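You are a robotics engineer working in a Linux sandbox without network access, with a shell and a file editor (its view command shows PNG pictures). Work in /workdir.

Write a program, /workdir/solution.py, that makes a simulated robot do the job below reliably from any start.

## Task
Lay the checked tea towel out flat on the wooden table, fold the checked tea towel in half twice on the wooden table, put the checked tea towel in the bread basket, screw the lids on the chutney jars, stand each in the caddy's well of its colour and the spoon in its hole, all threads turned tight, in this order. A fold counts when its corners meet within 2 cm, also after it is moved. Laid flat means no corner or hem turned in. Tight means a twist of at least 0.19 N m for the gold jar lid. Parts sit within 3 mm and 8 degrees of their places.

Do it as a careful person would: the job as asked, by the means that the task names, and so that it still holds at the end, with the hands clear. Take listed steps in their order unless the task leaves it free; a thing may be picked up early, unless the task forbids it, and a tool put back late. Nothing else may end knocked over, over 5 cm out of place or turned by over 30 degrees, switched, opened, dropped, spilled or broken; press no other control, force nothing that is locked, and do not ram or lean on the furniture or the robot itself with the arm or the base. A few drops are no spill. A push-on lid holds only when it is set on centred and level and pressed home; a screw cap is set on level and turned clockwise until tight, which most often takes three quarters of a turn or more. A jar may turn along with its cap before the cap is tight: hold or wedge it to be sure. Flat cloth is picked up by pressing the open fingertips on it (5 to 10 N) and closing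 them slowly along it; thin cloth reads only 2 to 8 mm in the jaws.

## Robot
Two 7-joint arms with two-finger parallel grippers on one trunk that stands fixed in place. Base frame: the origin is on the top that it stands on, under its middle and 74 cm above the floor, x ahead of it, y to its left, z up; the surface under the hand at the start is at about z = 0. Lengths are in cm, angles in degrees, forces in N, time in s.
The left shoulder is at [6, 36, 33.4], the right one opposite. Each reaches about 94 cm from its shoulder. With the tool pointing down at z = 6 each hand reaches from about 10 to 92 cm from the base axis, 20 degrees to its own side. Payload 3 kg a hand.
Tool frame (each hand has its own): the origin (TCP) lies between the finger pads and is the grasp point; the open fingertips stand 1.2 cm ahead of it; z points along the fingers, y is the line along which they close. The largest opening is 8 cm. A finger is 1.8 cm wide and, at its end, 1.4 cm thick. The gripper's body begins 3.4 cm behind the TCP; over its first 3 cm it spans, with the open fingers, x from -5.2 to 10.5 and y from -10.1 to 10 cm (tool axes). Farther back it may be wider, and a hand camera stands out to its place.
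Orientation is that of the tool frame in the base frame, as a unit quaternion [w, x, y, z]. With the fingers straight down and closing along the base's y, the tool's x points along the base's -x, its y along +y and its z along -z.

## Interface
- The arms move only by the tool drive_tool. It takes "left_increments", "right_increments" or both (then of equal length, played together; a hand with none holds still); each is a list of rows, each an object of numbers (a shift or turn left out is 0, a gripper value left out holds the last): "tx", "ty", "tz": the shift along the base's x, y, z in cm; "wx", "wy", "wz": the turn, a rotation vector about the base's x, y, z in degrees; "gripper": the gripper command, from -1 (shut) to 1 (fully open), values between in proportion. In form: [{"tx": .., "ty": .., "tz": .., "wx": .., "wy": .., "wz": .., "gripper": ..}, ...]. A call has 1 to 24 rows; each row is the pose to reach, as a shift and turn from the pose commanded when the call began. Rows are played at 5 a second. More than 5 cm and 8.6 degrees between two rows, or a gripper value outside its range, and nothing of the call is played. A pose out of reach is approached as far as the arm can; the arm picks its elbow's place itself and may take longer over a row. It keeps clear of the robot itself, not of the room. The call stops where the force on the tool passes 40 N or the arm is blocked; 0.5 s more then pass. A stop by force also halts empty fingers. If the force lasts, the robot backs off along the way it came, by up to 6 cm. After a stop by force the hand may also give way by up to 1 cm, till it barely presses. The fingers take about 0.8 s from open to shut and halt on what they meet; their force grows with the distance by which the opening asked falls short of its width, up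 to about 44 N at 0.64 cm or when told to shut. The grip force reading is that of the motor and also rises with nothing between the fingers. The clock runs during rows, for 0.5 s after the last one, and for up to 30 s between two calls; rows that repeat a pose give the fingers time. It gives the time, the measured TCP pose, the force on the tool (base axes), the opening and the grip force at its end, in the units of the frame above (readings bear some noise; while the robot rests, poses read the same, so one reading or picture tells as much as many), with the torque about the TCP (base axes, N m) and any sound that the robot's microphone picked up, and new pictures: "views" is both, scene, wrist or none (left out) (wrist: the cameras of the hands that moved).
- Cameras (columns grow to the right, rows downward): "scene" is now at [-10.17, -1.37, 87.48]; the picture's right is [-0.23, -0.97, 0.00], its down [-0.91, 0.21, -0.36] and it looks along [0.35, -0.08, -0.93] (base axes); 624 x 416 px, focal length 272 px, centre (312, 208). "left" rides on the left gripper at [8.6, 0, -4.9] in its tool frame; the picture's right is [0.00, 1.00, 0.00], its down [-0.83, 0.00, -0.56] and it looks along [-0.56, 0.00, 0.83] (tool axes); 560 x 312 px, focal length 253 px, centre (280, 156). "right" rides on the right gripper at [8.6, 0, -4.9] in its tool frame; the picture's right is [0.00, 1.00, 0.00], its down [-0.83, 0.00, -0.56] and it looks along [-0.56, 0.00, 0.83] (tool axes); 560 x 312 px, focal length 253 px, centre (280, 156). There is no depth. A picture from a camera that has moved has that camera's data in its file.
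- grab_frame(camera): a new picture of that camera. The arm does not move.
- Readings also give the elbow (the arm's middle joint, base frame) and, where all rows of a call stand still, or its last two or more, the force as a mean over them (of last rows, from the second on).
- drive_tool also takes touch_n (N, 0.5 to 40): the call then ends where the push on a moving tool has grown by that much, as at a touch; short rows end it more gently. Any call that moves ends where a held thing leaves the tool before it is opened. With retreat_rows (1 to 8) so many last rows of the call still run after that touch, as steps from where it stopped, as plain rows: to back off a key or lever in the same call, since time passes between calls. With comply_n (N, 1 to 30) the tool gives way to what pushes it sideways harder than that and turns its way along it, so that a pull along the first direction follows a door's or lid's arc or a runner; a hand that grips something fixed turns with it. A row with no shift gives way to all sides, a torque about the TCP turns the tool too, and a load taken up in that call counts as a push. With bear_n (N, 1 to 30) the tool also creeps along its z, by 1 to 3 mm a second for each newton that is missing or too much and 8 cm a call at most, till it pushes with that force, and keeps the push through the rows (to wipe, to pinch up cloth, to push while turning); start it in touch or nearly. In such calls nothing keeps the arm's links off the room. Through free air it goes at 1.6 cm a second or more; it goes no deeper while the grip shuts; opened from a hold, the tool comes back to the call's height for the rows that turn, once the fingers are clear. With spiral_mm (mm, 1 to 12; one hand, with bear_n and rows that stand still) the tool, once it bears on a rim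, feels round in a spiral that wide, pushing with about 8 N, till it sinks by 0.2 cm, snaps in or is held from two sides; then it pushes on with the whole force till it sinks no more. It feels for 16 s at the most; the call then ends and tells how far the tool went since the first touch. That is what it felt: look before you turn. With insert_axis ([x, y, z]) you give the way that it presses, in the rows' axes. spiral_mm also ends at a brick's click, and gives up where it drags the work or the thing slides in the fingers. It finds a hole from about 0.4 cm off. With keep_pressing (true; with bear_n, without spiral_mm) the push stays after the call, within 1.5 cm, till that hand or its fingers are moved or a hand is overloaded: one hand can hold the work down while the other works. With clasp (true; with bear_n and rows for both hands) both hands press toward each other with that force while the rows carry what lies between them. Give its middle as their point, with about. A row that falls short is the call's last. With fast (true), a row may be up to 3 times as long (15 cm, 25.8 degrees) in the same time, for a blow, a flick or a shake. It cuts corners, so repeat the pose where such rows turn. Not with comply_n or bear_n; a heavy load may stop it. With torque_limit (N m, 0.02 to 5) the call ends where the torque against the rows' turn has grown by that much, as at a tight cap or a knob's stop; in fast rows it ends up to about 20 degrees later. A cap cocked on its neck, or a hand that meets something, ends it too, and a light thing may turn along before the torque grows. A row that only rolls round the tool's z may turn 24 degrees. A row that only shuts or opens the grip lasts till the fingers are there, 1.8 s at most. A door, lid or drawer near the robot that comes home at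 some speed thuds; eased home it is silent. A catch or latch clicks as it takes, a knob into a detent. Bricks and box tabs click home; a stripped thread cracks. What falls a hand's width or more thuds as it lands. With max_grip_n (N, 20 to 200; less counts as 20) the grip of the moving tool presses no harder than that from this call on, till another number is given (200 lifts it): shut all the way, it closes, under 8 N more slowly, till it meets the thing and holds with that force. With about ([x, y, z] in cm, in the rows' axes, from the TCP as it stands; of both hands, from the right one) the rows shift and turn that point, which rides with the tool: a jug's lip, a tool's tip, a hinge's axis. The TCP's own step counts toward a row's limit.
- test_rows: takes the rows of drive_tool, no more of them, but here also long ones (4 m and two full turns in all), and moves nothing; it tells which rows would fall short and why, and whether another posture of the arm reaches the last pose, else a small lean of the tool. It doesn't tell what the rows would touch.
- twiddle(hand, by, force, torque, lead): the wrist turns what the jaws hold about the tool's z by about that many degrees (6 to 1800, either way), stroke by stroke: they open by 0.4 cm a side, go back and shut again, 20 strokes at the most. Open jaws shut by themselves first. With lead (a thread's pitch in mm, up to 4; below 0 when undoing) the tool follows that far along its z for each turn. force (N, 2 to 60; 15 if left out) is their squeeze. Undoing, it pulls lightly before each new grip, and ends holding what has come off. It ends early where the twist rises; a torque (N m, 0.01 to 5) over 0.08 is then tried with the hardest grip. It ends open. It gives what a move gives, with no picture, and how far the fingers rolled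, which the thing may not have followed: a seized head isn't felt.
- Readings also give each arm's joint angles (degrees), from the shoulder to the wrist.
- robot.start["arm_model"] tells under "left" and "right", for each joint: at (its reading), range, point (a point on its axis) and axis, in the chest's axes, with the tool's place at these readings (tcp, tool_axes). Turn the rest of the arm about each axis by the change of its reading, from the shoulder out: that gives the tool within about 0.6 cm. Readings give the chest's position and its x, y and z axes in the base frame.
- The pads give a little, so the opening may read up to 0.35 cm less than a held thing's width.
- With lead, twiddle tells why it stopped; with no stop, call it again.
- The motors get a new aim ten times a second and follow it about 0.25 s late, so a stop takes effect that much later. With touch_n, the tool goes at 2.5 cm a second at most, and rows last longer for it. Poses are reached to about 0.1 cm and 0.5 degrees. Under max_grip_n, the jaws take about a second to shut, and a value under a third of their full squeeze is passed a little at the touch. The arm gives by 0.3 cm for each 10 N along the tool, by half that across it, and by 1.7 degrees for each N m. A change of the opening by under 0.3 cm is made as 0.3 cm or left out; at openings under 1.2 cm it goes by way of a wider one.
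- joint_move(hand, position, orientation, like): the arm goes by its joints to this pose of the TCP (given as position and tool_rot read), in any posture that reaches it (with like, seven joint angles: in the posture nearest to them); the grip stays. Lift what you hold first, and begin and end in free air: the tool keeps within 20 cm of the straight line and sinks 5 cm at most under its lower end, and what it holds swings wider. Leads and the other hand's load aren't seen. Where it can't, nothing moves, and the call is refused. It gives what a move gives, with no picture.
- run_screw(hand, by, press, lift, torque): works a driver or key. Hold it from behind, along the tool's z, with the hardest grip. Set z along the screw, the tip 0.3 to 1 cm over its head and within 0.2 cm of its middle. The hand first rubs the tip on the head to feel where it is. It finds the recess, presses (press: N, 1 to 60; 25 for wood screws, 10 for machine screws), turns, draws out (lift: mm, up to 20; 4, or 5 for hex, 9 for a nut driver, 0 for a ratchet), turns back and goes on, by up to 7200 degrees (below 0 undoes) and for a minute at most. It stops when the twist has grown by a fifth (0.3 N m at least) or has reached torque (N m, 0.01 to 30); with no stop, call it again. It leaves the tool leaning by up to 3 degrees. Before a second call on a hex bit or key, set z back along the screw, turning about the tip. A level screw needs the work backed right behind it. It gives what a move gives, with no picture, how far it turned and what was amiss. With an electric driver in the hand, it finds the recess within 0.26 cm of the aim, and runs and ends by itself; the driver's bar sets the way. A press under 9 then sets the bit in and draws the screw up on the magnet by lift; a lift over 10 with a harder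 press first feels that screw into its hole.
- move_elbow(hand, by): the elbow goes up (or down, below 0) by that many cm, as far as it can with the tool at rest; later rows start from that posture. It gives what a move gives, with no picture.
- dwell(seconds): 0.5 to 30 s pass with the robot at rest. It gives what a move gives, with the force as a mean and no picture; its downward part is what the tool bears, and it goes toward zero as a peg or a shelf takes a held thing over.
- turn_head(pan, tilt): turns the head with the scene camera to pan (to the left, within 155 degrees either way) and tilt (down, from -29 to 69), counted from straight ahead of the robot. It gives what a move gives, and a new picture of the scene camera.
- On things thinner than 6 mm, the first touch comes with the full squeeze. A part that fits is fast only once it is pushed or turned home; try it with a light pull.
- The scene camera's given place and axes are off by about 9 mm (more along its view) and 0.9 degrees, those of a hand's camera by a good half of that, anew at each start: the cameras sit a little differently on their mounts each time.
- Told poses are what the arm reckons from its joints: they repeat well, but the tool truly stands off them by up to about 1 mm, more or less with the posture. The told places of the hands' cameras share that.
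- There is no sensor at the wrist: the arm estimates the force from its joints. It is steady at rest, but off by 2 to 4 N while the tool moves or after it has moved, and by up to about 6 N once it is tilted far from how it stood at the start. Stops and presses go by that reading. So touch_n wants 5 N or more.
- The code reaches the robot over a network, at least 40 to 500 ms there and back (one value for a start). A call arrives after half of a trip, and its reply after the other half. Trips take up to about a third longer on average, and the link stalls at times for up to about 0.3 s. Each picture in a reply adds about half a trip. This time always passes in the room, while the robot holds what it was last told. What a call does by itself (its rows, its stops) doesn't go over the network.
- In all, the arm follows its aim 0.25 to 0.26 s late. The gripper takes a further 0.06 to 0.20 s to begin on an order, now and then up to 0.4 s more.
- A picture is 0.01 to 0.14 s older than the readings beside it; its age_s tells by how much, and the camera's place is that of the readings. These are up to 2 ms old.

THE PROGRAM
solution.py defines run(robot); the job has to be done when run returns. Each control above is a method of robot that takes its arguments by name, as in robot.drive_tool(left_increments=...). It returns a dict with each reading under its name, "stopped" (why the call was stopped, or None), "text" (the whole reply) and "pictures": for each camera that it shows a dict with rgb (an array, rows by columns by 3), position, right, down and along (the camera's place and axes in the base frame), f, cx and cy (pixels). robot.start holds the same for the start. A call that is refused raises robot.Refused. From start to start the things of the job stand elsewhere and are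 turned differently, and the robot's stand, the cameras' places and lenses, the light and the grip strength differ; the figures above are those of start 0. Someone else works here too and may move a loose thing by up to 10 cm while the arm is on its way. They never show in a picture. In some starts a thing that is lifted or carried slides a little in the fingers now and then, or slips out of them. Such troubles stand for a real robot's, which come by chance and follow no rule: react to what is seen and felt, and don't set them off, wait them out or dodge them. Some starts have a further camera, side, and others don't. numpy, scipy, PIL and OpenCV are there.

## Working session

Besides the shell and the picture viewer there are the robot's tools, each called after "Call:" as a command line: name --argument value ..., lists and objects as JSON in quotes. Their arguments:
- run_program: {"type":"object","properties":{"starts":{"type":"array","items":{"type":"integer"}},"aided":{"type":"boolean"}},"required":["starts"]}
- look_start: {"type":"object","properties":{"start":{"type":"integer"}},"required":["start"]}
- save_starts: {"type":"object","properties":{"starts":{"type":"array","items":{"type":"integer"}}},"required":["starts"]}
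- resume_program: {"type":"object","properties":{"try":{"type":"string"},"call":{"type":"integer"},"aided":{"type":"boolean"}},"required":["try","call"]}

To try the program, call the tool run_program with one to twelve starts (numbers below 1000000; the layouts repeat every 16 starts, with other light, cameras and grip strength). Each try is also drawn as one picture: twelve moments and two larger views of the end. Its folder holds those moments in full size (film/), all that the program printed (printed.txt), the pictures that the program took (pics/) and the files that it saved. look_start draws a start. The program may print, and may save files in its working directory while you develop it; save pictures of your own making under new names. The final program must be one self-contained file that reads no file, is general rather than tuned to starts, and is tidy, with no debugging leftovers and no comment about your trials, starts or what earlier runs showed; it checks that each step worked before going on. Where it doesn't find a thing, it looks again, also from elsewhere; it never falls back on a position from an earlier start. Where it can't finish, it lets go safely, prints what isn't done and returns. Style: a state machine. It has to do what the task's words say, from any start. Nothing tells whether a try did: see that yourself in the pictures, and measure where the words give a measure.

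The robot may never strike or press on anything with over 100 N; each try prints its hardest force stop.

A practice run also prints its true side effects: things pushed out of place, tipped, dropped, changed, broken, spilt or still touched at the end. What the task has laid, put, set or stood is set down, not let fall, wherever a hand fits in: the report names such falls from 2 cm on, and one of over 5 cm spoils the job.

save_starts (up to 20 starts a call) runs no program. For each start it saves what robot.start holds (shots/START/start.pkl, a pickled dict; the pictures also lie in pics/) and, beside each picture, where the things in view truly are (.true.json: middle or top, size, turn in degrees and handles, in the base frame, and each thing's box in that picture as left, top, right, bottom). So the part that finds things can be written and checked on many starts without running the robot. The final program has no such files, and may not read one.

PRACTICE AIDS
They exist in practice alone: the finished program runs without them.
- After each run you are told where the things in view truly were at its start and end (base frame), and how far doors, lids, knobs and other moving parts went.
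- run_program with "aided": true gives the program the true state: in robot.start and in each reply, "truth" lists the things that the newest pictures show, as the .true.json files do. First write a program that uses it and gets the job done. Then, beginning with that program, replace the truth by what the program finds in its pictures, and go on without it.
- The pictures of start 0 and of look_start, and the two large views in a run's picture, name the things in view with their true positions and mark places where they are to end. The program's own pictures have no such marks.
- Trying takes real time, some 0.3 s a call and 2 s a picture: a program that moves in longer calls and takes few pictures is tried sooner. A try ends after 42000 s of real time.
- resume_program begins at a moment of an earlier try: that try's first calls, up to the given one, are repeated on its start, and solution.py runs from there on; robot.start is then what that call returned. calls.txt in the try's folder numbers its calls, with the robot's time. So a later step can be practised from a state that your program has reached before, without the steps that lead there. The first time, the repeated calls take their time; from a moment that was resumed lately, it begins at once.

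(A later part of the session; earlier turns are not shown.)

```bash
cd /workdir && cat src/c_parts.py
```

```text
# ---------------------------------------------------------------- finding the jars, lids and caddy

COLOURS = ("green", "red")
LID_RADIUS, LID_HEIGHT = 2.7, 1.4
TRAY_FLOOR = 0.4
JAR_HEIGHT, CLOSED_JAR_HEIGHT = 5.2, 5.6
CHUTNEY_RADIUS, CHUTNEY_LEVEL = 2.15, 5.0
CADDY_TOP, WELL_FLOOR = 2.4, 0.6
WELL_RADIUS, WELL_OFFSET = 2.875, 3.73
HOLE_OFFSET = 2.92
HOLDER_TOP, SPOON_TOP = 2.6, 12.3
STAND_FRONT, STAND_END, STAND_TOP, STAND_SLOPE = 50.0, 3.0, 26.6, 2.1  # the wedge that is left to the leaflet
UP, CIRCLE = vec(0, 0, 1), np.array([toward(angle) for angle in range(0, 360, 10)])
BOWL_AT, STEM_RADIUS = 10.6, 0.4  # how far the middle of the spoon's bowl is from the tip of its stem


def colour_mask(view, rgb, colour):
    red, yellow = view.tint(rgb)
    with np.errstate(invalid="ignore"):
        if colour == "green":
            return (red < -0.25) & (yellow - red > 0.25)
        if colour == "red":
            return (red > 0.1) & (red - yellow > 0.33)
        return (red > -0.25) & (yellow - red > 0.27) & (yellow > 0.24)


def find_discs(view, colour, z, radius, near, reach):
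    """Rough middles of the round patches of one colour at the level z, the nearest first."""
    grid = Grid(near - reach - 2 * radius, near + reach + 2 * radius, 0.15)
    mask = colour_mask(view, view.sample(grid.xy, z), colour)
    filled = grid.mean_over(mask, radius)
    score = filled - 0.8 * grid.mean_over(mask, 1.5 * radius)
    peaks = (score == cv2.dilate(score, grid.disc(radius))) & (filled > 0.6) & (score > 0.15)
    discs = []
    for xy in sorted(grid.xy[peaks], key=lambda xy: norm(xy - near)):
        if norm(xy - near) <= reach and all(norm(xy - other) > radius for other in discs):
            discs.append(xy)
    return discs


def fit_circle(view, guess, radius, top, contrast, bottom=None, reach=0.6):
    """Fits the outline of an upright round thing; returns its middle, its radius and how well it fits.

    `contrast` turns colours into a value that rises from the thing outward. On the side toward the
    camera the outline of a solid thing is its lower edge, at `bottom`.
    """
    step = 0.04
    angles = np.radians(np.arange(0, 360, 5))
    out = np.c_[np.cos(angles), np.sin(angles)]
    offsets = np.arange(-reach - 0.5, reach + 0.5, step)
    offsets = offsets[offsets > -radius]
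    facing = (guess + radius * out - view.position[:2]) @ out.T
    levels = np.where(np.diag(facing) > 0, top, top if bottom is None else bottom)
    colours = view.sample(guess + (radius + offsets)[None, :, None] * out[:, None], levels[:, None])
    rise = np.nan_to_num(ndimage.gaussian_filter1d(contrast(colours), (1.6), axis=1, order=1))
    rise = ndimage.gaussian_filter1d(rise, 0.7, axis=0, mode="wrap")
    rise /= max(np.percentile(rise.max(axis=1), 60), 1e-6)

    design = np.c_[out, np.ones(len(out))]
    shifts = np.arange(-reach, reach + 0.01, 0.06)
    trials = np.array(list(itertools.product(shifts, shifts, radius * np.linspace(-0.06, 0.06, 7))))
    columns = np.clip(np.rint((trials @ design.T - offsets[0]) / step).astype(int), 0, len(offsets) - 1)
    fit = trials[np.clip(rise, -1, 1)[np.arange(len(out)), columns].sum(axis=1).argmax()]
    for _ in range(4):
        weights = np.clip(rise, 0, None) ** 2 * np.exp(-((offsets - (design @ fit)[:, None]) / 0.12) ** 2)
        strength = np.clip(np.sqrt(weights.max(axis=1)), 0, 1)
        edges = weights @ offsets / np.maximum(weights.sum(axis=1), 1e-9)
        fit = np.linalg.lstsq(design * strength[:, None], edges * strength, rcond=None)[0]
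    return guess + fit[:2], radius + fit[2], float(np.mean(strength > 0.35))


def blueness(rgb):
    return rgb[..., 2] / np.nanmean(rgb)


def not_gold(rgb):
    return (rgb[..., 2] + 8) / (rgb[..., 1] + 8)


def not_coloured(rgb):
    return rgb.min(axis=-1) - rgb.max(axis=-1)


class Caddy:
    """Where the caddy stands, from the middles of its two wells."""

    def __init__(self, green, red):
        self.centre = (green + red) / 2
        self.along = unit(red - green)
        self.yaw = heading(self.along) - 90
        self.wells = {"green": self.centre - WELL_OFFSET * self.along, "red": self.centre + WELL_OFFSET * self.along}
        self.hole = self.centre + HOLE_OFFSET * toward(self.yaw)


def find_well(view, floor):
    """The middle of the well whose coloured floor is seen at this place."""
    middle, _, fit = fit_circle(view, floor, WELL_RADIUS, CADDY_TOP, blueness, reach=0.7)
    return middle if fit > 0.5 else None


def find_empty_wells(view, near, reach):
    """The middles of the green and the red well, told from the two jars by the dark hole beside them."""
    floors = [find_discs(view, colour, WELL_FLOOR, 2.1, near, reach + WELL_OFFSET) for colour in COLOURS]
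    for pair in itertools.product(*floors):
        if abs(norm(pair[1] - pair[0]) - 2 * WELL_OFFSET) > 1.0:
            continue
        wells = [find_well(view, floor) for floor in pair]
        if all(well is not None for well in wells) and shows_hole(view, Caddy(*wells).hole):
            return wells
    return None


def shows_hole(view, xy):
    inner, outer = (view.sample(xy + r * CIRCLE[None], CADDY_TOP) for r in (0.2, 0.85))
    red, yellow = view.tint(np.median(outer, axis=1))
    return np.median(inner) < 0.7 * np.median(outer) and red[0] > -0.2 and yellow[0] < 0.1


def calibrate(lens, sightings):
    """Finds how a camera sits on its mount, from pictures of the two wells; returns the misfit left."""
    pixels = [view.project(with_height(wells, CADDY_TOP)) for view, wells in sightings]

    def misfit(unknowns):
        lens.mount = unknowns[:6]
        ends = unknowns[6:8] + WELL_OFFSET * np.outer([-1, 1], toward(unknowns[8]))
        errors = [view.ground(seen, CADDY_TOP) - ends for (view, _), seen in zip(sightings, pixels)]
        return np.r_[np.ravel(errors) / 0.04, lens.mount / 0.5]

    first = Caddy(*sightings[0][1])
    errors = misfit(least_squares(misfit, np.r_[lens.mount, first.centre, first.yaw + 90], loss="soft_l1").x)
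    return 0.04 * np.abs(errors[:-6]).max()


def find_lids(view, near, top, reach):
    """The middles of the lids whose tops lie flat at this level, the nearest first."""
    circles = [fit_circle(view, guess, LID_RADIUS, top, not_gold, top - LID_HEIGHT)
               for guess in find_discs(view, "gold", top - 0.3, LID_RADIUS, near, reach) if guess[0] > 0]
    return [middle for middle, radius, fit in circles if fit > 0.6 and -0.08 < radius / LID_RADIUS - 1 < 0.12]


def find_lid(view, near, top, reach=2.0):
    return next(iter(find_lids(view, near, top, reach)), None)


def lid_silhouette(view, middle, axis, margin=0.0):
    """The pixels that a lid with this middle and axis covers."""
    across = unit(np.cross(axis, (0.6, 0.8, 0.3)))
    ring = (LID_RADIUS + margin) * CIRCLE @ np.array([across, np.cross(axis, across)])
    pixels = view.project(middle + np.r_[ring + axis * LID_HEIGHT / 2, ring - axis * LID_HEIGHT / 2])
    hull = cv2.convexHull(np.int32(16 * np.clip(pixels, -999, 999)))
    return cv2.fillConvexPoly(np.zeros(view.rgb.shape[:2], np.uint8), hull, 1, shift=4) > 0


def stray_gold(view, known):
    """For each pixel 1 if it is gold, else -1; but 0 in glints and at the `known` lids, given as (middle, level of the top)."""
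    votes = np.where(view.rgb[..., :2].min(axis=2) > 225, 0, -1)
    votes[ndimage.binary_opening(ndimage.binary_fill_holes(colour_mask(view, view.rgb, "gold")), iterations=2)] = 1
    for xy, top in known:
        votes[lid_silhouette(view, with_height(xy, top - LID_HEIGHT / 2), UP, 0.3)] = 0
    return votes


def find_stray(view, known, z=3.0):
    """The middle of the largest patch of gold besides the known lids, taken to be at the level z; or None."""
    _, _, stats, pixels = cv2.connectedComponentsWithStats(np.uint8(stray_gold(view, known) > 0))
    areas = stats[1:, cv2.CC_STAT_AREA] * (view.position[2] / view.f) ** 2
    patches = [(area, x, y) for area, (x, y) in zip(areas, view.ground(pixels[1:], z))
               if 5 < area < 80 and x > 0 and (x < STAND_FRONT + 4 or y > STAND_END)]
    return vec(*max(patches)[1:]) if patches else None


def measure_stray(views, known):
    """The middle and the axis of a lid that may lie any way, from views round it; or None."""
    views = [view for view in views if find_stray(view, known) is not None]
    if len(views) < 2:
        return None
    votes = [stray_gold(view, known) for view in views]
    pixels = [view.project(with_height(find_stray(view, known), 3.0)) for view in views]
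    sightings = [with_height([view.ground(pixel, z) for view, pixel in zip(views, pixels)], z) for z in np.arange(0.5, 9, 0.2)]
    middle = np.median(min(sightings, key=lambda places: np.abs(places - np.median(places, axis=0)).sum()), axis=0)

    def axis(tip):
        return Rotation.from_rotvec([*tip, 0]).apply(UP)

    def misfit(lid):
        return -sum(vote[lid_silhouette(view, lid[:3], axis(lid[3:]))].sum() for view, vote in zip(views, votes))

    lid = min((np.r_[middle, tip] for tip in itertools.product(np.linspace(-1.5, 1.5, 13), repeat=2)), key=misfit)
    for size in (0.3, 0.15):
        lid = minimize(misfit, lid, method="Nelder-Mead", options={"initial_simplex": lid + size * np.eye(6, 5), "xatol": 0.01}).x
    covered = sum(lid_silhouette(view, lid[:3], axis(lid[3:])).sum() for view in views)
    return (lid[:3], axis(lid[3:])) if -misfit(lid) > 0.4 * covered else None


def chutney_under(views, middle, axis, colour):
    """How much of this colour the views show where the jar under this lid would be."""
    return sum(colour_mask(view, view.rgb, colour)[lid_silhouette(view, middle - depth * axis, axis)].sum()
               for view in views for depth in (1.6, 3.2))


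def find_open_jar(view, colour, near, reach, caddy):
    """The middle of an open jar, from the chutney in its mouth, or None."""
    well = view.ground(view.project(with_height(caddy.wells[colour], WELL_FLOOR)), CHUTNEY_LEVEL)
    for guess in find_discs(view, colour, CHUTNEY_LEVEL, CHUTNEY_RADIUS, near, reach):
        middle, radius, fit = fit_circle(view, guess, CHUTNEY_RADIUS, CHUTNEY_LEVEL, not_coloured)
        if fit > 0.45 and 1.95 < radius < 2.4 and norm(middle - well) > 2.0:
            return middle
    return None


def tanness(view, xy, z):
    return np.clip((view.tint(view.sample(xy, z))[1] + 0.27) / 0.22, 0, 1)


def find_spoon(view, near, reach, caddy):
    """The foot of the spoon: a tan stem that rises out of the holder's grey ring. None if it isn't seen."""
    grid = Grid(near - reach - 1, near + reach + 1, 0.08)
    tan = cv2.GaussianBlur(np.nan_to_num(tanness(view, grid.xy, HOLDER_TOP), nan=0.5), (0, 0), 1.0)
    away = grid.xy - view.position[:2]
    away /= np.linalg.norm(away, axis=2, keepdims=True) + 1e-6

    def around(radius, angles):
        turns = [np.array([toward(angle), left_of(toward(angle))]) for angle in angles]
        return np.array([grid.at(tan, grid.xy + radius * away @ turn) for turn in turns])

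    ring = around(0.75, range(75, 286, 30))
    stem = np.concatenate([around(0.28, range(0, 360, 60)), around(0.8, [0])])
    score = stem.mean(axis=0) - ring.mean(axis=0) - 0.5 * ring.max(axis=0)
    score[(np.linalg.norm(grid.xy - near, axis=2) > reach) | (np.linalg.norm(grid.xy - caddy.centre, axis=2) < 7)] = 0
    best = np.unravel_index(score.argmax(), score.shape)
    return grid.xy[best] if score[best] > 0.47 else None


def spoon_outline(margin):
    """Points this far outside the spoon's outline, along it from its tip and across it."""
    stem = [(along, side * (STEM_RADIUS + margin)) for along in np.arange(0.5, 8.6, 0.8) for side in (-1, 1)]
    bowl = [vec(BOWL_AT, 0) + (vec(1.3, 1.05) + margin) * toward(angle) for angle in range(-120, 121, 20)]
    return np.array(stem + bowl + [(-margin, across) for across in (-0.2, -0.1, 0.1, 0.2)])


def spoon_likeness(view, tips, bowls, margin):
    """How well the view shows a spoon from each of these tips toward its bowl: yellower within the outline than round it."""
    along = (bowls - tips) / np.linalg.norm(bowls - tips, axis=1, keepdims=True)
    axes = np.stack([along, np.cross([0, 0, 1], along)], axis=1)
    inside, outside = (spoon_colour(view, points[..., :2], points[..., 2])
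                       for points in (tips[:, None] + spoon_outline(side * margin) @ axes for side in (-1, 1)))
    return (inside - outside).mean(axis=1)


def spoon_colour(view, xy, z):
    red, yellow = view.tint(view.sample(xy, z))
    return np.clip(np.nan_to_num(np.minimum(0.35 * yellow - red, 0.7 * (yellow - red))) / 0.12, 0, 1)


def find_fallen_spoon(view, reach=26.0):
    """The tip and the bowl of a spoon that lies about level below the camera, or None."""
    best = (0.55, None)
    for level in (0.6, 3.0, 6.0):
        grid = Grid(view.position[:2] - reach, view.position[:2] + reach, 0.25)
        cover = grid.mean_over(spoon_colour(view, grid.xy, level), 0.8)
        spot = (cover - grid.mean_over(cover, 2.0)).ravel()
        bowls = with_height(grid.xy.reshape(-1, 2)[np.argsort(-spot)[:800]], level)
        for yaw in range(0, 360, 2):
            tips = bowls - BOWL_AT * with_height(toward(yaw), 0)
            fits = spoon_likeness(view, tips, bowls, 0.35)
            best = max(best, (fits.max(), np.array([tips[fits.argmax()], bowls[fits.argmax()]])), key=lambda trial: trial[0])
    return best[1]


def measure_spoon(views):
    """The tip and the bowl of a lying spoon, from a view on either side of it; or None."""
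    first, ends = views[0], find_fallen_spoon(views[0], 16.0)
    if ends is None:
        return None

    def likeness(trials, margin):
        return sum(spoon_likeness(view, trials[:, 0], trials[:, 1], margin) for view in views) / len(views)

    rays = [[with_height(first.ground(first.project(end), z), z) for z in np.arange(0, 7, 0.2)] for end in ends]
    trials = np.array(list(itertools.product(*rays)))
    guess = trials[likeness(trials, 0.35).argmax()].ravel()
    fit = minimize(lambda ends: -sum(likeness(ends.reshape(1, 2, 3), margin)[0] for margin in (0.08, 0.2, 0.35)) / 3, guess,
                   method="Nelder-Mead", options={"initial_simplex": guess + 0.3 * np.eye(7, 6)})
    return fit.x.reshape(2, 3) if -fit.fun > 0.35 else None


def find_hole(view, near, top):
    """The middle of a narrow dark hole close to this place, or None."""
    middle, radius, fit = fit_circle(view, near, 0.47, top, blueness, reach=0.36)
    return middle if fit > 0.6 and 0.33 < radius < 0.7 else None


def find_bowl(view, foot):
    """Where the bowl of the spoon that stands at this place is, as seen from straight above; or None."""
    grid = Grid(foot - 3, foot + 3, 0.05)
    lids = cv2.dilate(colour_mask(view, view.sample(grid.xy, BOWL_AT), "gold").astype(np.uint8), grid.disc(0.15))
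    mask = cv2.morphologyEx(np.uint8((grid.mean_over(spoon_colour(view, grid.xy, BOWL_AT), 0.1) > 0.3) & (lids == 0)),
                            cv2.MORPH_OPEN, grid.disc(0.15))
    labels, count = ndimage.label(mask)
    middles = [grid.xy[labels == label].mean(axis=0) for label in range(1, count + 1)
               if 0.5 < (labels == label).sum() * grid.cell ** 2 < 3.0]
    return min((xy for xy in middles if norm(xy - foot) < 1.8), key=lambda xy: norm(xy - foot), default=None)
```

```bash
cd /workdir && cat src/f_robot.py
```

```text
# ---------------------------------------------------------------- planning moves

FINGERTIP = 1.24  # how far the TCP stands over what the fingertips touch
PLY = 0.1  # how thick one layer of cloth is
PRESS_DEPTH = 0.27  # sent this far past a touch, the fingertips bear with about 7 N
PARKED = {"left": pose((48, 40), 30, -20), "right": pose((38, -52), 30, 30)}
PLAIN_POSTURE = {"left": [5, -20, 0, 145, 0, 55, -25], "right": [-27, -30, 0, 155, 0, 55, -57]}  # joint angles when parked
HUB = {"left": pose((32, 10), 22, -60), "right": pose((25, 6), 18, 80)}
ROBOT_POSTS = [(6, 36, 9.5, 60), (6, -36, 9.5, 60), (0, 0, 7.5, 90)]  # x, y, radius and height
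WRIST_POINTS = [(*(radius * toward(angle)), z) for angle in range(0, 360, 30)
                for radius, z in ((4.5, -11), (5, -16), (6, -21), (6, -27))]
WALL = 78.3


def hand_points(opening):
    """Points on the outside of the fingers, the gripper's body and its camera, in tool axes."""
    fingers = [(x, side * (opening / 2 + y), z) for side in (-1, 1) for x in (-0.9, 0.9)
               for z, thickness in ((1.2, 1.4), (-1.0, 2.0), (-3.4, 2.8)) for y in (0, thickness)]
    body = [(x, y, z) for x in (-3.2, 0, 3.2) for y in np.linspace(-10.2, 10.2, 11) for z in (-3.4, -10)]
    camera = [(x, y, -4.7) for x in (-5.4, 5.5, 8, 10.9) for y in (-2, 0, 2)]
    return np.array(fingers + body + camera)


def clearance(p, opening, posts):
    """The least gap between the hand at this pose and a number of upright posts."""
    points, posts = rotation(p).apply(hand_points(opening)) + p[:3], np.array(posts + ROBOT_POSTS)
    beside = np.linalg.norm(points[:, None, :2] - posts[:, :2], axis=2) - posts[:, 2]
    return float(np.maximum(beside, points[:, None, 2] - posts[:, 3]).min())


def room_below(p):
    """How high the gripper's body and camera stay over the table at this pose."""
    points = hand_points(0.0)
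    return float(rotation(p).apply(points[points[:, 2] < -3])[:, 2].min() + p[2])


def room_at_back(p):
    """The least gap between the hand and wrist at this pose and the wall or the leaflet before it."""
    x, y, z = (rotation(p).apply(np.r_[hand_points(5.0), WRIST_POINTS]) + p[:3]).T
    before = (z - STAND_SLOPE * (x - STAND_FRONT)) / math.hypot(1, STAND_SLOPE)
    return float(min(np.max([y - STAND_END, z - STAND_TOP, before], axis=0).min(), WALL - x.max()))


def contact_height(p, layers):
    """How high the TCP stands when the fingertips meet so many layers of cloth."""
    lean = math.radians(abs(p[4]))
    return FINGERTIP * math.cos(lean) + 0.9 * math.sin(lean) + 0.04 + PLY * layers


def tipped(p, direction, angle):
    """The pose rolled so that the fingers tip toward this direction, which lowers the finger on the other side."""
    return pose(p, p[2], p[3], p[4], math.copysign(angle, direction @ toward(p[3] + 90)))


class Worker(Arms):
    """The arms together with their cameras."""

    def __init__(self, robot):
        super().__init__(robot)
        self.lenses = {hand: Lens() for hand in HANDS}
        self.posts = []  # what stands on the table and is to be kept clear of

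    def view(self, hand):
        return View(self.call("grab_frame", camera=hand)["pictures"][hand], self.lenses[hand])

    def is_free(self, p, opening=5.5):
        return min(room_at_back(p), clearance(p, opening, self.posts)) > 0.3

    def route(self, hand, goal, over):
        """A clear way to the goal that stays at the height `over` or above and is in reach, or None."""
        now = self.pose(hand)
        rise, arrive = (at_height(p, max(p[2], over)) for p in (now, goal))
        hub = at_height(HUB[hand], max(HUB[hand][2], over))
        margin = min(3.0, room_at_back(now), max(0.5, room_at_back(goal))) - 0.3
        retreats = [shifted(now, shift, 4) for shift in (16 * unit(SHOULDER[hand] + (25, 0) - now[:2]), (-18, 0))]
        before = pose((min(goal[0], STAND_FRONT - 8), goal[1]), *arrive[2:])
        for path in ([rise, arrive, goal], [rise, pose(hub, hub[2], *now[3:]), hub, before, arrive, goal],
                     *([shifted(now, z=2), p, at_height(p, max(p[2], over)), arrive, goal] for p in retreats)):
            passed = np.concatenate([np.linspace(a, b, 15) for a, b in zip(path, path[1:])])
            if min(map(room_at_back, passed)) > margin and self.reaches(hand, path):
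                return path
        return None

    def travel(self, hand, goals, over=16.0, **options):
        """Goes to the first of these poses that can be reached, and returns it."""
        for _ in range(2):
            for goal in np.atleast_2d(goals):
                path = self.route(hand, goal, over)
                if path is not None:
                    with contextlib.suppress(OutOfReach):
                        self.move(**{hand: path}, **options)
                        return goal
            self.raise_elbows(*HANDS)
            self.unwind(hand)
        raise OutOfReach(f"the {hand} hand cannot reach {np.round(np.atleast_2d(goals)[0], 1).tolist()}")

    def raise_elbows(self, *hands):
        """Brings back elbows that have swung sideways, where they hinder both arms."""
        for hand in hands:
            with contextlib.suppress(Setback):
                self.call("move_elbow", hand=hand, by=20.0)

    def unwind(self, hand):
        """Parks an empty hand by its joints if the arm has wound itself up toward their ends."""
        if np.abs(self.reading[hand + "_joint angles"][:3]).max() > 110 and not self.holds(hand, 0.1, 6.0):
            x, y, z, w = map(float, rotation(PARKED[hand]).as_quat())
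            with contextlib.suppress(Setback):
                self.call("joint_move", hand=hand, position=PARKED[hand][:3].tolist(), orientation=[w, x, y, z],
                          like=PLAIN_POSTURE[hand])

    def look_down(self, hand, xy, height, lean=-22.0, over=16.0, yaws=(45, 10, 80, -25, 120)):
        """A picture from straight above a place."""
        side = 1 if hand == "right" else -1
        self.travel(hand, [view_pose(xy, height, side * yaw, lean) for yaw in yaws], over)
        return self.view(hand)

    def feel_down(self, hand, z, step=0.5, force=6):
        """Lowers the hand toward this height till it touches something; returns the height where it stands."""
        self.move(**{hand: at_height(self.pose(hand), z)}, step=step, touch_n=force)
        return self.pose(hand)[2]

    def holds(self, hand, least, most):
        return least < self.width(hand) < most and self.reading[hand + "_gripper_force"] > 2

    def park(self, hand):
        if norm(self.pose(hand)[:3] - PARKED[hand][:3]) > 1:
            self.travel(hand, PARKED[hand], over=22.0)
            self.unwind(hand)
            self.raise_elbows(hand)

    def pinch(self, grasps, opening, layers=1):
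        """Presses the open fingertips on flat cloth and closes them slowly along it; tells whether they hold it."""
        touch = {hand: contact_height(p, layers) for hand, p in grasps.items()}
        self.press_down({hand: at_height(p, touch[hand]) for hand, p in grasps.items()}, opening)
        rise = {hand: float(np.clip(self.pose(hand)[2] - touch[hand], -0.15, 0.6)) for hand in grasps}
        for _ in range(3):
            widths = np.r_[np.linspace(opening, 0, math.ceil(opening / 0.72) + 1)[1:], 0, 0]
            if self.play({hand: [{"gripper": gripper_value(width), "tx": 0.001 * i, "tz": rise[hand]}
                                 for i, width in enumerate(widths)] for hand in grasps}):
                break
            opening, rise = max(0.1, *(self.width(hand) for hand in grasps)), dict.fromkeys(grasps, -0.1)
        self.move(**{hand: at_height(self.pose(hand), touch[hand] + 2.0) for hand in grasps}, opening=0, step=1.5)
        return all(self.has_cloth(hand) for hand in grasps)

    def press_down(self, touching, opening):
        """Eases the open fingertips down to these poses, where they touch, and on till they press."""
        self.move(**{hand: shifted(p, z=2.5) for hand, p in touching.items()}, opening=opening, step=3.0)
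        descent = [{"tz": z - 2.5} for z in (1.5, 0.8, 0.45, 0.3, 0.2, 0.1, 0.0, -0.1, -0.2, -PRESS_DEPTH, -PRESS_DEPTH)]
        self.play(dict.fromkeys(touching, descent))

    def scoop(self, pins, outward, opening):
        """Takes up an edge of the towel.

        One finger pins it at the place given for the hand, while the other one, on the `outward`
        side, scrapes along the table toward it.
        """
        step, press = 0.13, 0.2  # how much higher the pinning finger stands, and the extra press while closing

        def at(pin, width):
            roll = math.atan2(step, max(width, 1.5) + 1.4)
            z = contact_height(pin, 0) - 0.04 + step - width / 2 * math.sin(roll)
            return tipped(pose(pin[:2] + max(width, 0.8) / 2 * outward, z, *pin[3:]), -outward, math.degrees(roll))

        starts = {hand: at(pin, opening) for hand, pin in pins.items()}
        self.press_down(starts, opening)
        for share in (1.0, 0.5, 0.0):
            widths = np.r_[opening, np.linspace(opening, 0, math.ceil(opening / 0.37) + 1), 0, 0]
            if self.play_grips({hand: [starts[hand]] + [shifted(at(pin, width), z=-share * press) for width in widths]
                                for hand, pin in pins.items()}, widths):
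                break
            opening = max(0.1, *(self.width(hand) for hand in pins))
            starts = {hand: shifted(self.pose(hand), z=PRESS_DEPTH) for hand in pins}
        self.move(**{hand: pose(self.pose(hand), 3.5, *pin[3:]) for hand, pin in pins.items()}, opening=0, step=1.5)

    def play_grips(self, paths, widths):
        """Goes from the first pose of each path through the others, a row each, with these openings of the jaws."""
        return self.play({hand: [dict(row, gripper=gripper_value(width), tx=row["tx"] + 0.001 * i)
                                 for i, (row, width) in enumerate(zip(rows_along(path), widths))]
                          for hand, path in paths.items()})

    def shut_gently(self, hand, shift=vec(0, 0, 0)):
        """Closes the jaws slowly on the cloth between them, while the hand moves by so much."""
        shares = vec(1, 0.84, 0.68, 0.53, 0.39, 0.27, 0.16, 0.06, 0, 0)
        self.play_grips({hand: [self.pose(hand) + (1 - share) * np.r_[shift, 0, 0, 0] for share in shares]},
                        self.width(hand) * shares[1:])
        self.grip(hand, 0)
        self.check_cloth(hand)

    def has_cloth(self, hand):
        return self.holds(hand, 0.1, 2.5)

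    def check_cloth(self, *hands):
        for hand in hands:
            if not self.has_cloth(hand):
                raise Setback(f"the {hand} hand has no hold on the towel")

    def carry(self, step=3.0, **paths):
        self.move(step=step, opening=0, **paths)
        self.check_cloth(*paths)

    def release(self, hands, opening=3.5, z=12.0):
        """Opens the fingers and raises the hands straight up."""
        self.play({hand: [{"gripper": gripper_value(max(opening, self.width(hand)))}] for hand in hands})
        self.move(**{hand: at_height(self.pose(hand), max(z, self.pose(hand)[2])) for hand in hands})
```

```bash
cd /workdir && sed -n 278,340p src/h_jars.py; cat dev/j5.py; cat dev/build.sh; cat dev/full.py; cat dev/fb.sh; cat dev/ed.py
```

```text
            worker.feel_down("left", FINGERTIP, step=0.3)
            self.let_go_of_spoon()
            return self.pick_up_spoon
        self.spoon_tip = vec(contact_height(grasp, 0) - STEM_RADIUS + 0.15, 0)
        self.spoon_turn, self.spoon_lean = 0.0, grasp[4] + 90
        worker.travel("left", SPOON_WAITS, over=grasp[2] + 7, step=3.0)
        return self.choose_step

    def spoon_grasps(self, tip, bowl):
        """The grasps of a lying spoon that leave room for the hand, the best first."""
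        axis, grasps = unit(bowl - tip), []
        aslant = [(SPOON_LEAN - 5, SPOON_GRIP_HEIGHT - TRAY_FLOOR, 0)] if abs(axis[2]) < 0.05 else []
        for lean, along, turn in aslant + list(itertools.product((0, -20, 20), (6.5, 4, 8.3, 1.5), (0, 180))):
            point = tip + along * axis
            p = pose(point, 0, nearest_turn(heading(axis) + turn, mid_yaw("left", point)), lean)
            grasps.append(at_height(p, point[2] - STEM_RADIUS + contact_height(p, 0)))
        grasps = [p for p in grasps if min(clearance(p, 2.4, self.posts()), room_at_back(p)) > 0.2]
        if not grasps:
            raise Setback("there is no room for the hand at the spoon")
        return grasps

    def take_lid(self, lid, top):
        """Takes a lid by its rim with the right hand, at a turn and lean that keep clear of its neighbours."""
        worker, posts, z = self.worker, self.posts(lid), top + 0.1
        middle = mid_yaw("right", lid)
        grasps = [pose(lid, z, yaw, lean) for yaw in np.arange(middle - 130, middle + 101, 10) for lean in (0, 12, 20)]
        grasps.sort(key=lambda g: abs(g[3] - 110) / 300 + g[4] / 100 - min(0.8, clearance(g, LID_OPENING, posts)))
        worker.travel("right", HUB["right"], over=12, opening=LID_OPENING)
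        grasp = next((g for g in grasps[:40] if worker.reaches("right", [at_height(g, z + 9), g])), None)
        if grasp is None:
            raise Setback("the lid is out of reach")
        worker.move(right=at_height(grasp, z + 9))
        lid = find_lid(worker.view("right"), lid, top, reach=1.2)
        if lid is None:
            raise Setback("the lid is no longer where it was")
        worker.move(right=pose(lid, z + 5, *grasp[3:]))
        if worker.feel_down("right", z + 0.8, step=1.0) > z + 1.0 or worker.feel_down("right", z - 0.5, step=0.25) > z + 0.75:
            raise Setback("the fingers did not get down beside the lid")
        worker.move(right=shifted(worker.pose("right"), z=0.1))
        self.close_on("lid")

    def close_on(self, what):
        self.worker.grip("right", 0, max_grip_n=200)
        if not self.worker.holds("right", 4.9, 5.7):
            raise Setback(f"the fingers missed the {what}")
        self.taken_at = self.worker.pose("right")

    def let_go(self, z):
        self.worker.grip("right", LID_OPENING + 0.3)
        self.taken_at = None
        self.worker.lift("right", z)

    def cap_jar(self):
        worker = self.worker
        self.lids.sort(key=lambda found: norm(found[0] - self.jars[self.colour]))
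        lid, top = self.lids[0]
        self.take_lid(lid, top)
        del self.lids[0]
        worker.lift("right", top + 8, step=2.0)
        lean, rest = self.taken_at[4], self.taken_at[2] - top + TRAY_FLOOR + JAR_HEIGHT + 0.7
        jar = self.find_jar()
        worker.travel("right", [pose(jar, rest + 1.8, yaw, lean) for yaw in (90, 50, 130)], over=10)
        if worker.feel_down("right", rest - 1.0, step=0.3) > rest + 0.2:  # it stands on the neck's rim
import random, traceback
DROPS = {('cap_jar', 'green'): 2, ('cap_jar', 'red'): 1, ('stand_jar', 'red'): 2, ('stand_jar', 'green'): 2}
ROWS = {'cap_jar': (3, 28), 'stand_jar': (2, 14)}
def strayhooks(w, J):
    def truelid(p):
        L = true('gold')
        if not L: return None
        l = min(L, key=lambda x: norm(np.array(x['centre']) - p[:3])); c = np.array(l['centre'])
        j = [np.array(x['centre']) for x in true('chutney jar') if norm(np.array(x['centre']) - c) < 2.6]
        return c, l['tilt'], l['yaw'], (c - j[0]) / 2.3 if j else None
    _ls, _go, _fd, _lg = JarWork.look_at_stray, JarWork.go_over_stray, Worker.feel_down, JarWork.let_go
    def ls(J):
        r = _ls(J); log('   stray', *r, 'tilt %.0f' % math.degrees(math.acos(r[1][2])), 'TRUE', truelid(r[0]), 'call', NCALL[0], 't', w.reading['time_s']); return r
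    def go(J, *a, **k):
        r = _go(J, *a, **k); log('   plan', *r); return r
    def fd(self, hand, z, **k):
        r = _fd(self, hand, z, **k)
        if STATE[0] == 'set_upright': F = self.force(hand); self.view(hand); log('   felt %.2f' % z, self.pose(hand), 'F', F, 'w', self.width(hand), truelid(self.pose(hand)))
        return r
    JarWork.look_at_stray, JarWork.go_over_stray, Worker.feel_down = ls, go, fd
STATE, FUSE = [''], [None]
def drophook(w, J):
    _play = Arms.play
    def play(self, rows, **o):
        if FUSE[0] is not None and 'right' in rows and J.taken_at is not None:
            R = [dict(r) for r in rows['right']]
            if FUSE[0] < len(R):
                k = FUSE[0]; FUSE[0] = None; R = R[:k + 4]
                for r in R[k:]: r['gripper'] = gripper_value(5.75)
                _play(self, {'right': R}); _play(self, {'right': [{'tz': 0.0}]}); log('   DROP at', self.pose('right'), 'call', NCALL[0])
                self.reading = dict(self.reading, stopped='the held thing left the tool'); return False
            FUSE[0] -= len(R)
        return _play(self, rows, **o)
    Arms.play = play
def jloop(w, J, state, limit=1900):
    fails = 0
    while state and fails < 16 and w.reading['time_s'] < limit:
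        STATE[0] = n = state.__name__; FUSE[0] = None
        if DROPS.get((n, J.colour)): DROPS[n, J.colour] -= 1; FUSE[0] = random.randint(*ROWS[n])
        if n != 'choose_step': log(n, J.colour, w.reading['time_s'], 'call', NCALL[0])
        try: state = state() or (J.choose_step if n == 'get_ready' else None)
        except Setback as e:
            log('SETBACK', n, e); fails += 1; FUSE[0] = None
            try: J.recover()
            except Setback as e: log('SETBACK in recover', e)
            state = state if n == 'get_ready' else J.choose_step
        if n == 'get_ready': log([l.mount for l in w.lenses.values()])
def run(robot):
    w = Worker(robot); J = JarWork(w); random.seed(int(1000 * robot.start['pictures']['left']['f']))
    strayhooks(w, J); drophook(w, J)
    try: jloop(w, J, J.get_ready)
    except Exception: log(traceback.format_exc())
    log('end', J.undone(), w.reading['time_s'], round(time.time() - _T0))
    pickle.dump(TRUTH.get('all'), open('truth.pkl', 'wb'))
#!/bin/bash
cd /workdir; cat src/[a-y]_*.py dev/dbg.py "$@" > solution.py; python3 -m py_compile solution.py && (python3 -m pyflakes solution.py 2>/dev/null | head)
_run, _wt = run, work_through
def hook(cls, name, after=None):
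    f = getattr(cls, name)
    def g(self, *a, **k):
        if name == 'survey' and time.time() - _T0 > LIMIT[0] * 60 and self.stage == CRUMPLED or time.time() - _T0 > LIMIT[1] * 60: raise SystemExit
        if name == 'take_spoon' and not LIMIT[2]: raise SystemExit
        log(name, getattr(self, 'colour', ''), self.worker.reading['time_s'], 'call', NCALL[0])
        try: r = f(self, *a, **k)
        except Setback as e: log('SETBACK', e); raise
        if after: after(self)
        return r
    g.__name__ = name; setattr(cls, name, g)
def after(cls, name, fn):
    f = getattr(cls, name)
    def g(self, *a, **k):
        r = f(self, *a, **k); fn(self, r, *a); return r
    g.__name__ = name; setattr(cls, name, g)
def hooks():
    instrument(None, None)
    for n in 'survey hang_from_corner stretch_diagonal spread_from_edge spread_from_side lay_flat smooth bring_back fold_once turn_strip stretch_strip open_flap fold_again take_corners hand_over recover fetch'.split():
        if hasattr(TowelWork, n): hook(TowelWork, n)
    hook(TowelWork, 'put_in_basket'); hook(TowelWork, 'check_basket', lambda T: log('   BASKET', T.basket.centre, T.basket.yaw, tw(), spreadc()))
    for n in 'take_spoon cap_jar screw_lid reseat_lid stand_jar stand_spoon pick_up_spoon straighten_spoon check_result recover'.split(): hook(JarWork, n)
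    after(Worker, 'scoop', lambda w, r, pins, *a: (log('   scoop', *['%s %s w%.2f' % (h[0], pins[h][:2], w.width(h)) for h in pins]), [w.view(h) for h in pins if VIEWS and len(pins) == 1]))
    _wo, _pg = TowelWork.wipe_open, Worker.play_grips
    def wo(T, fold, flap):
        w = T.worker
        def pg(w, *a):
            r = _pg(w, *a)
            if 'out of reach' in w.reading['text']: log('   SHORT', w.reading['text'].split('\n')[-1][:150])
            if TRUTH and VIEWS: [w.view(h) for h in HANDS]; rel(fold, 'step')
            return r
        if TRUTH: w.call('grab_frame', camera='scene'); rel(fold, 'low flap %.2f' % flap)
        Worker.play_grips = pg
        try: _wo(T, fold, flap)
        finally: Worker.play_grips = _pg
        if TRUTH: w.call('grab_frame', camera='scene'); rel(fold, 'wiped')
        LAST[:] = [fold]
    TowelWork.wipe_open = wo
    after(TowelWork, 'fold_once', lambda T, r: (T.worker.call('grab_frame', camera='scene'), rel(LAST[0], 'pressed')) if TRUTH else 0)
    after(TowelWork, 'hand_over', lambda T, r: offs(T.worker, 'given', 'right') if TRUTH else 0)
    after(Worker, 'release', lambda w, r, h, *a: offs(w, 'free', 'right') if TRUTH and a == (3.0, 8.0) else 0)
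    after(TowelWork, 'far_edge', lambda T, r, g, *a: log('   far_edge', g, r[0] - g, '%.1f' % heading(r[1])))
    after(Worker, 'press_down', lambda w, r, t, o: log('   press', *['%s F%.1f dz%.2f r%.2f' % (h[0], w.force(h)[2], w.pose(h)[2] - t[h][2], w.pose(h)[5] - t[h][5]) for h in t]))
    after(Worker, 'shut_gently', lambda w, r, h, *a: offs(w, 'shut', h) if TRUTH else 0)
    after(TowelWork, 'let_go_outward', lambda T, r: offs(T.worker, 'let go', 'left') if TRUTH else 0)
    _g = Worker.grip
    def grip(self, h, o, **k):
        _g(self, h, o, **k)
        if o == 0: log('   grip', h, self.width(h))
    Worker.grip = grip
    _fb = find_basket
    def fb(view, near, reach):
        r = _fb(view, near, reach); t = [x for x in true('basket') if 'centre' in x]
        log('   basket', r and (r.centre, r.yaw), t and (t[0]['centre'][:2], t[0]['yaw'] + 90)); return r
    globals()['find_basket'] = fb
def rel(fold, tag):
    t = true('towel')
    if not t: return
    c = np.array(t[0]['own_corners']); E = np.array([fold.way, left_of(fold.way)]).T; q = (c[:, :2] - fold.origin) @ E
    log('  ', tag, *['%d:(%.1f,%.1f|%.1f)' % (i, *q[i], c[i, 2]) for i in range(4)], spreadc() if abs(fold.way[1]) > .7 else '')
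LAST = []
VIEWS = False
LIMIT = (35, 80, True)
def work_through(work, state, *a):
    if isinstance(work, TowelWork):
        w = work.worker; log('MOUNTS', [l.mount.tolist() for l in w.lenses.values()]); log('WOOD', [l.wood.tolist() for l in w.lenses.values()]); log('POSTS', np.array(w.posts).tolist())
    return _wt(work, state, *a)
def run(robot):
    hooks()
    import traceback, sys; sys.stdout = _LOG
    try: _run(robot)
    except SystemExit: pass
    except Exception: log(traceback.format_exc()); builtins.print('CRASH', file=sys.__stdout__)
    finally:
        log('end call', NCALL[0], round(time.time() - _T0)); pickle.dump(TRUTH.get('all'), open('truth.pkl', 'wb'))
#!/bin/bash
cd /workdir; dev/build.sh dev/clib.py dev/flib.py src/z_main.py dev/full.py "$@"
class Ed:
    def __init__(s, p): s.p = '/workdir/' + p; s.s = open(s.p).read()
    def __enter__(s): return s
    def __exit__(s, t, *a):
        if t is None: open(s.p, 'w').write(s.s)
    def rep(s, a, b):
        assert s.s.count(a) == 1, (s.s.count(a), a); s.s = s.s.replace(a, b)
    def between(s, a, b, new):
        i = s.s.index(a); j = s.s.index(b, i) if b else len(s.s); s.s = s.s[:i] + new + s.s[j:]
```

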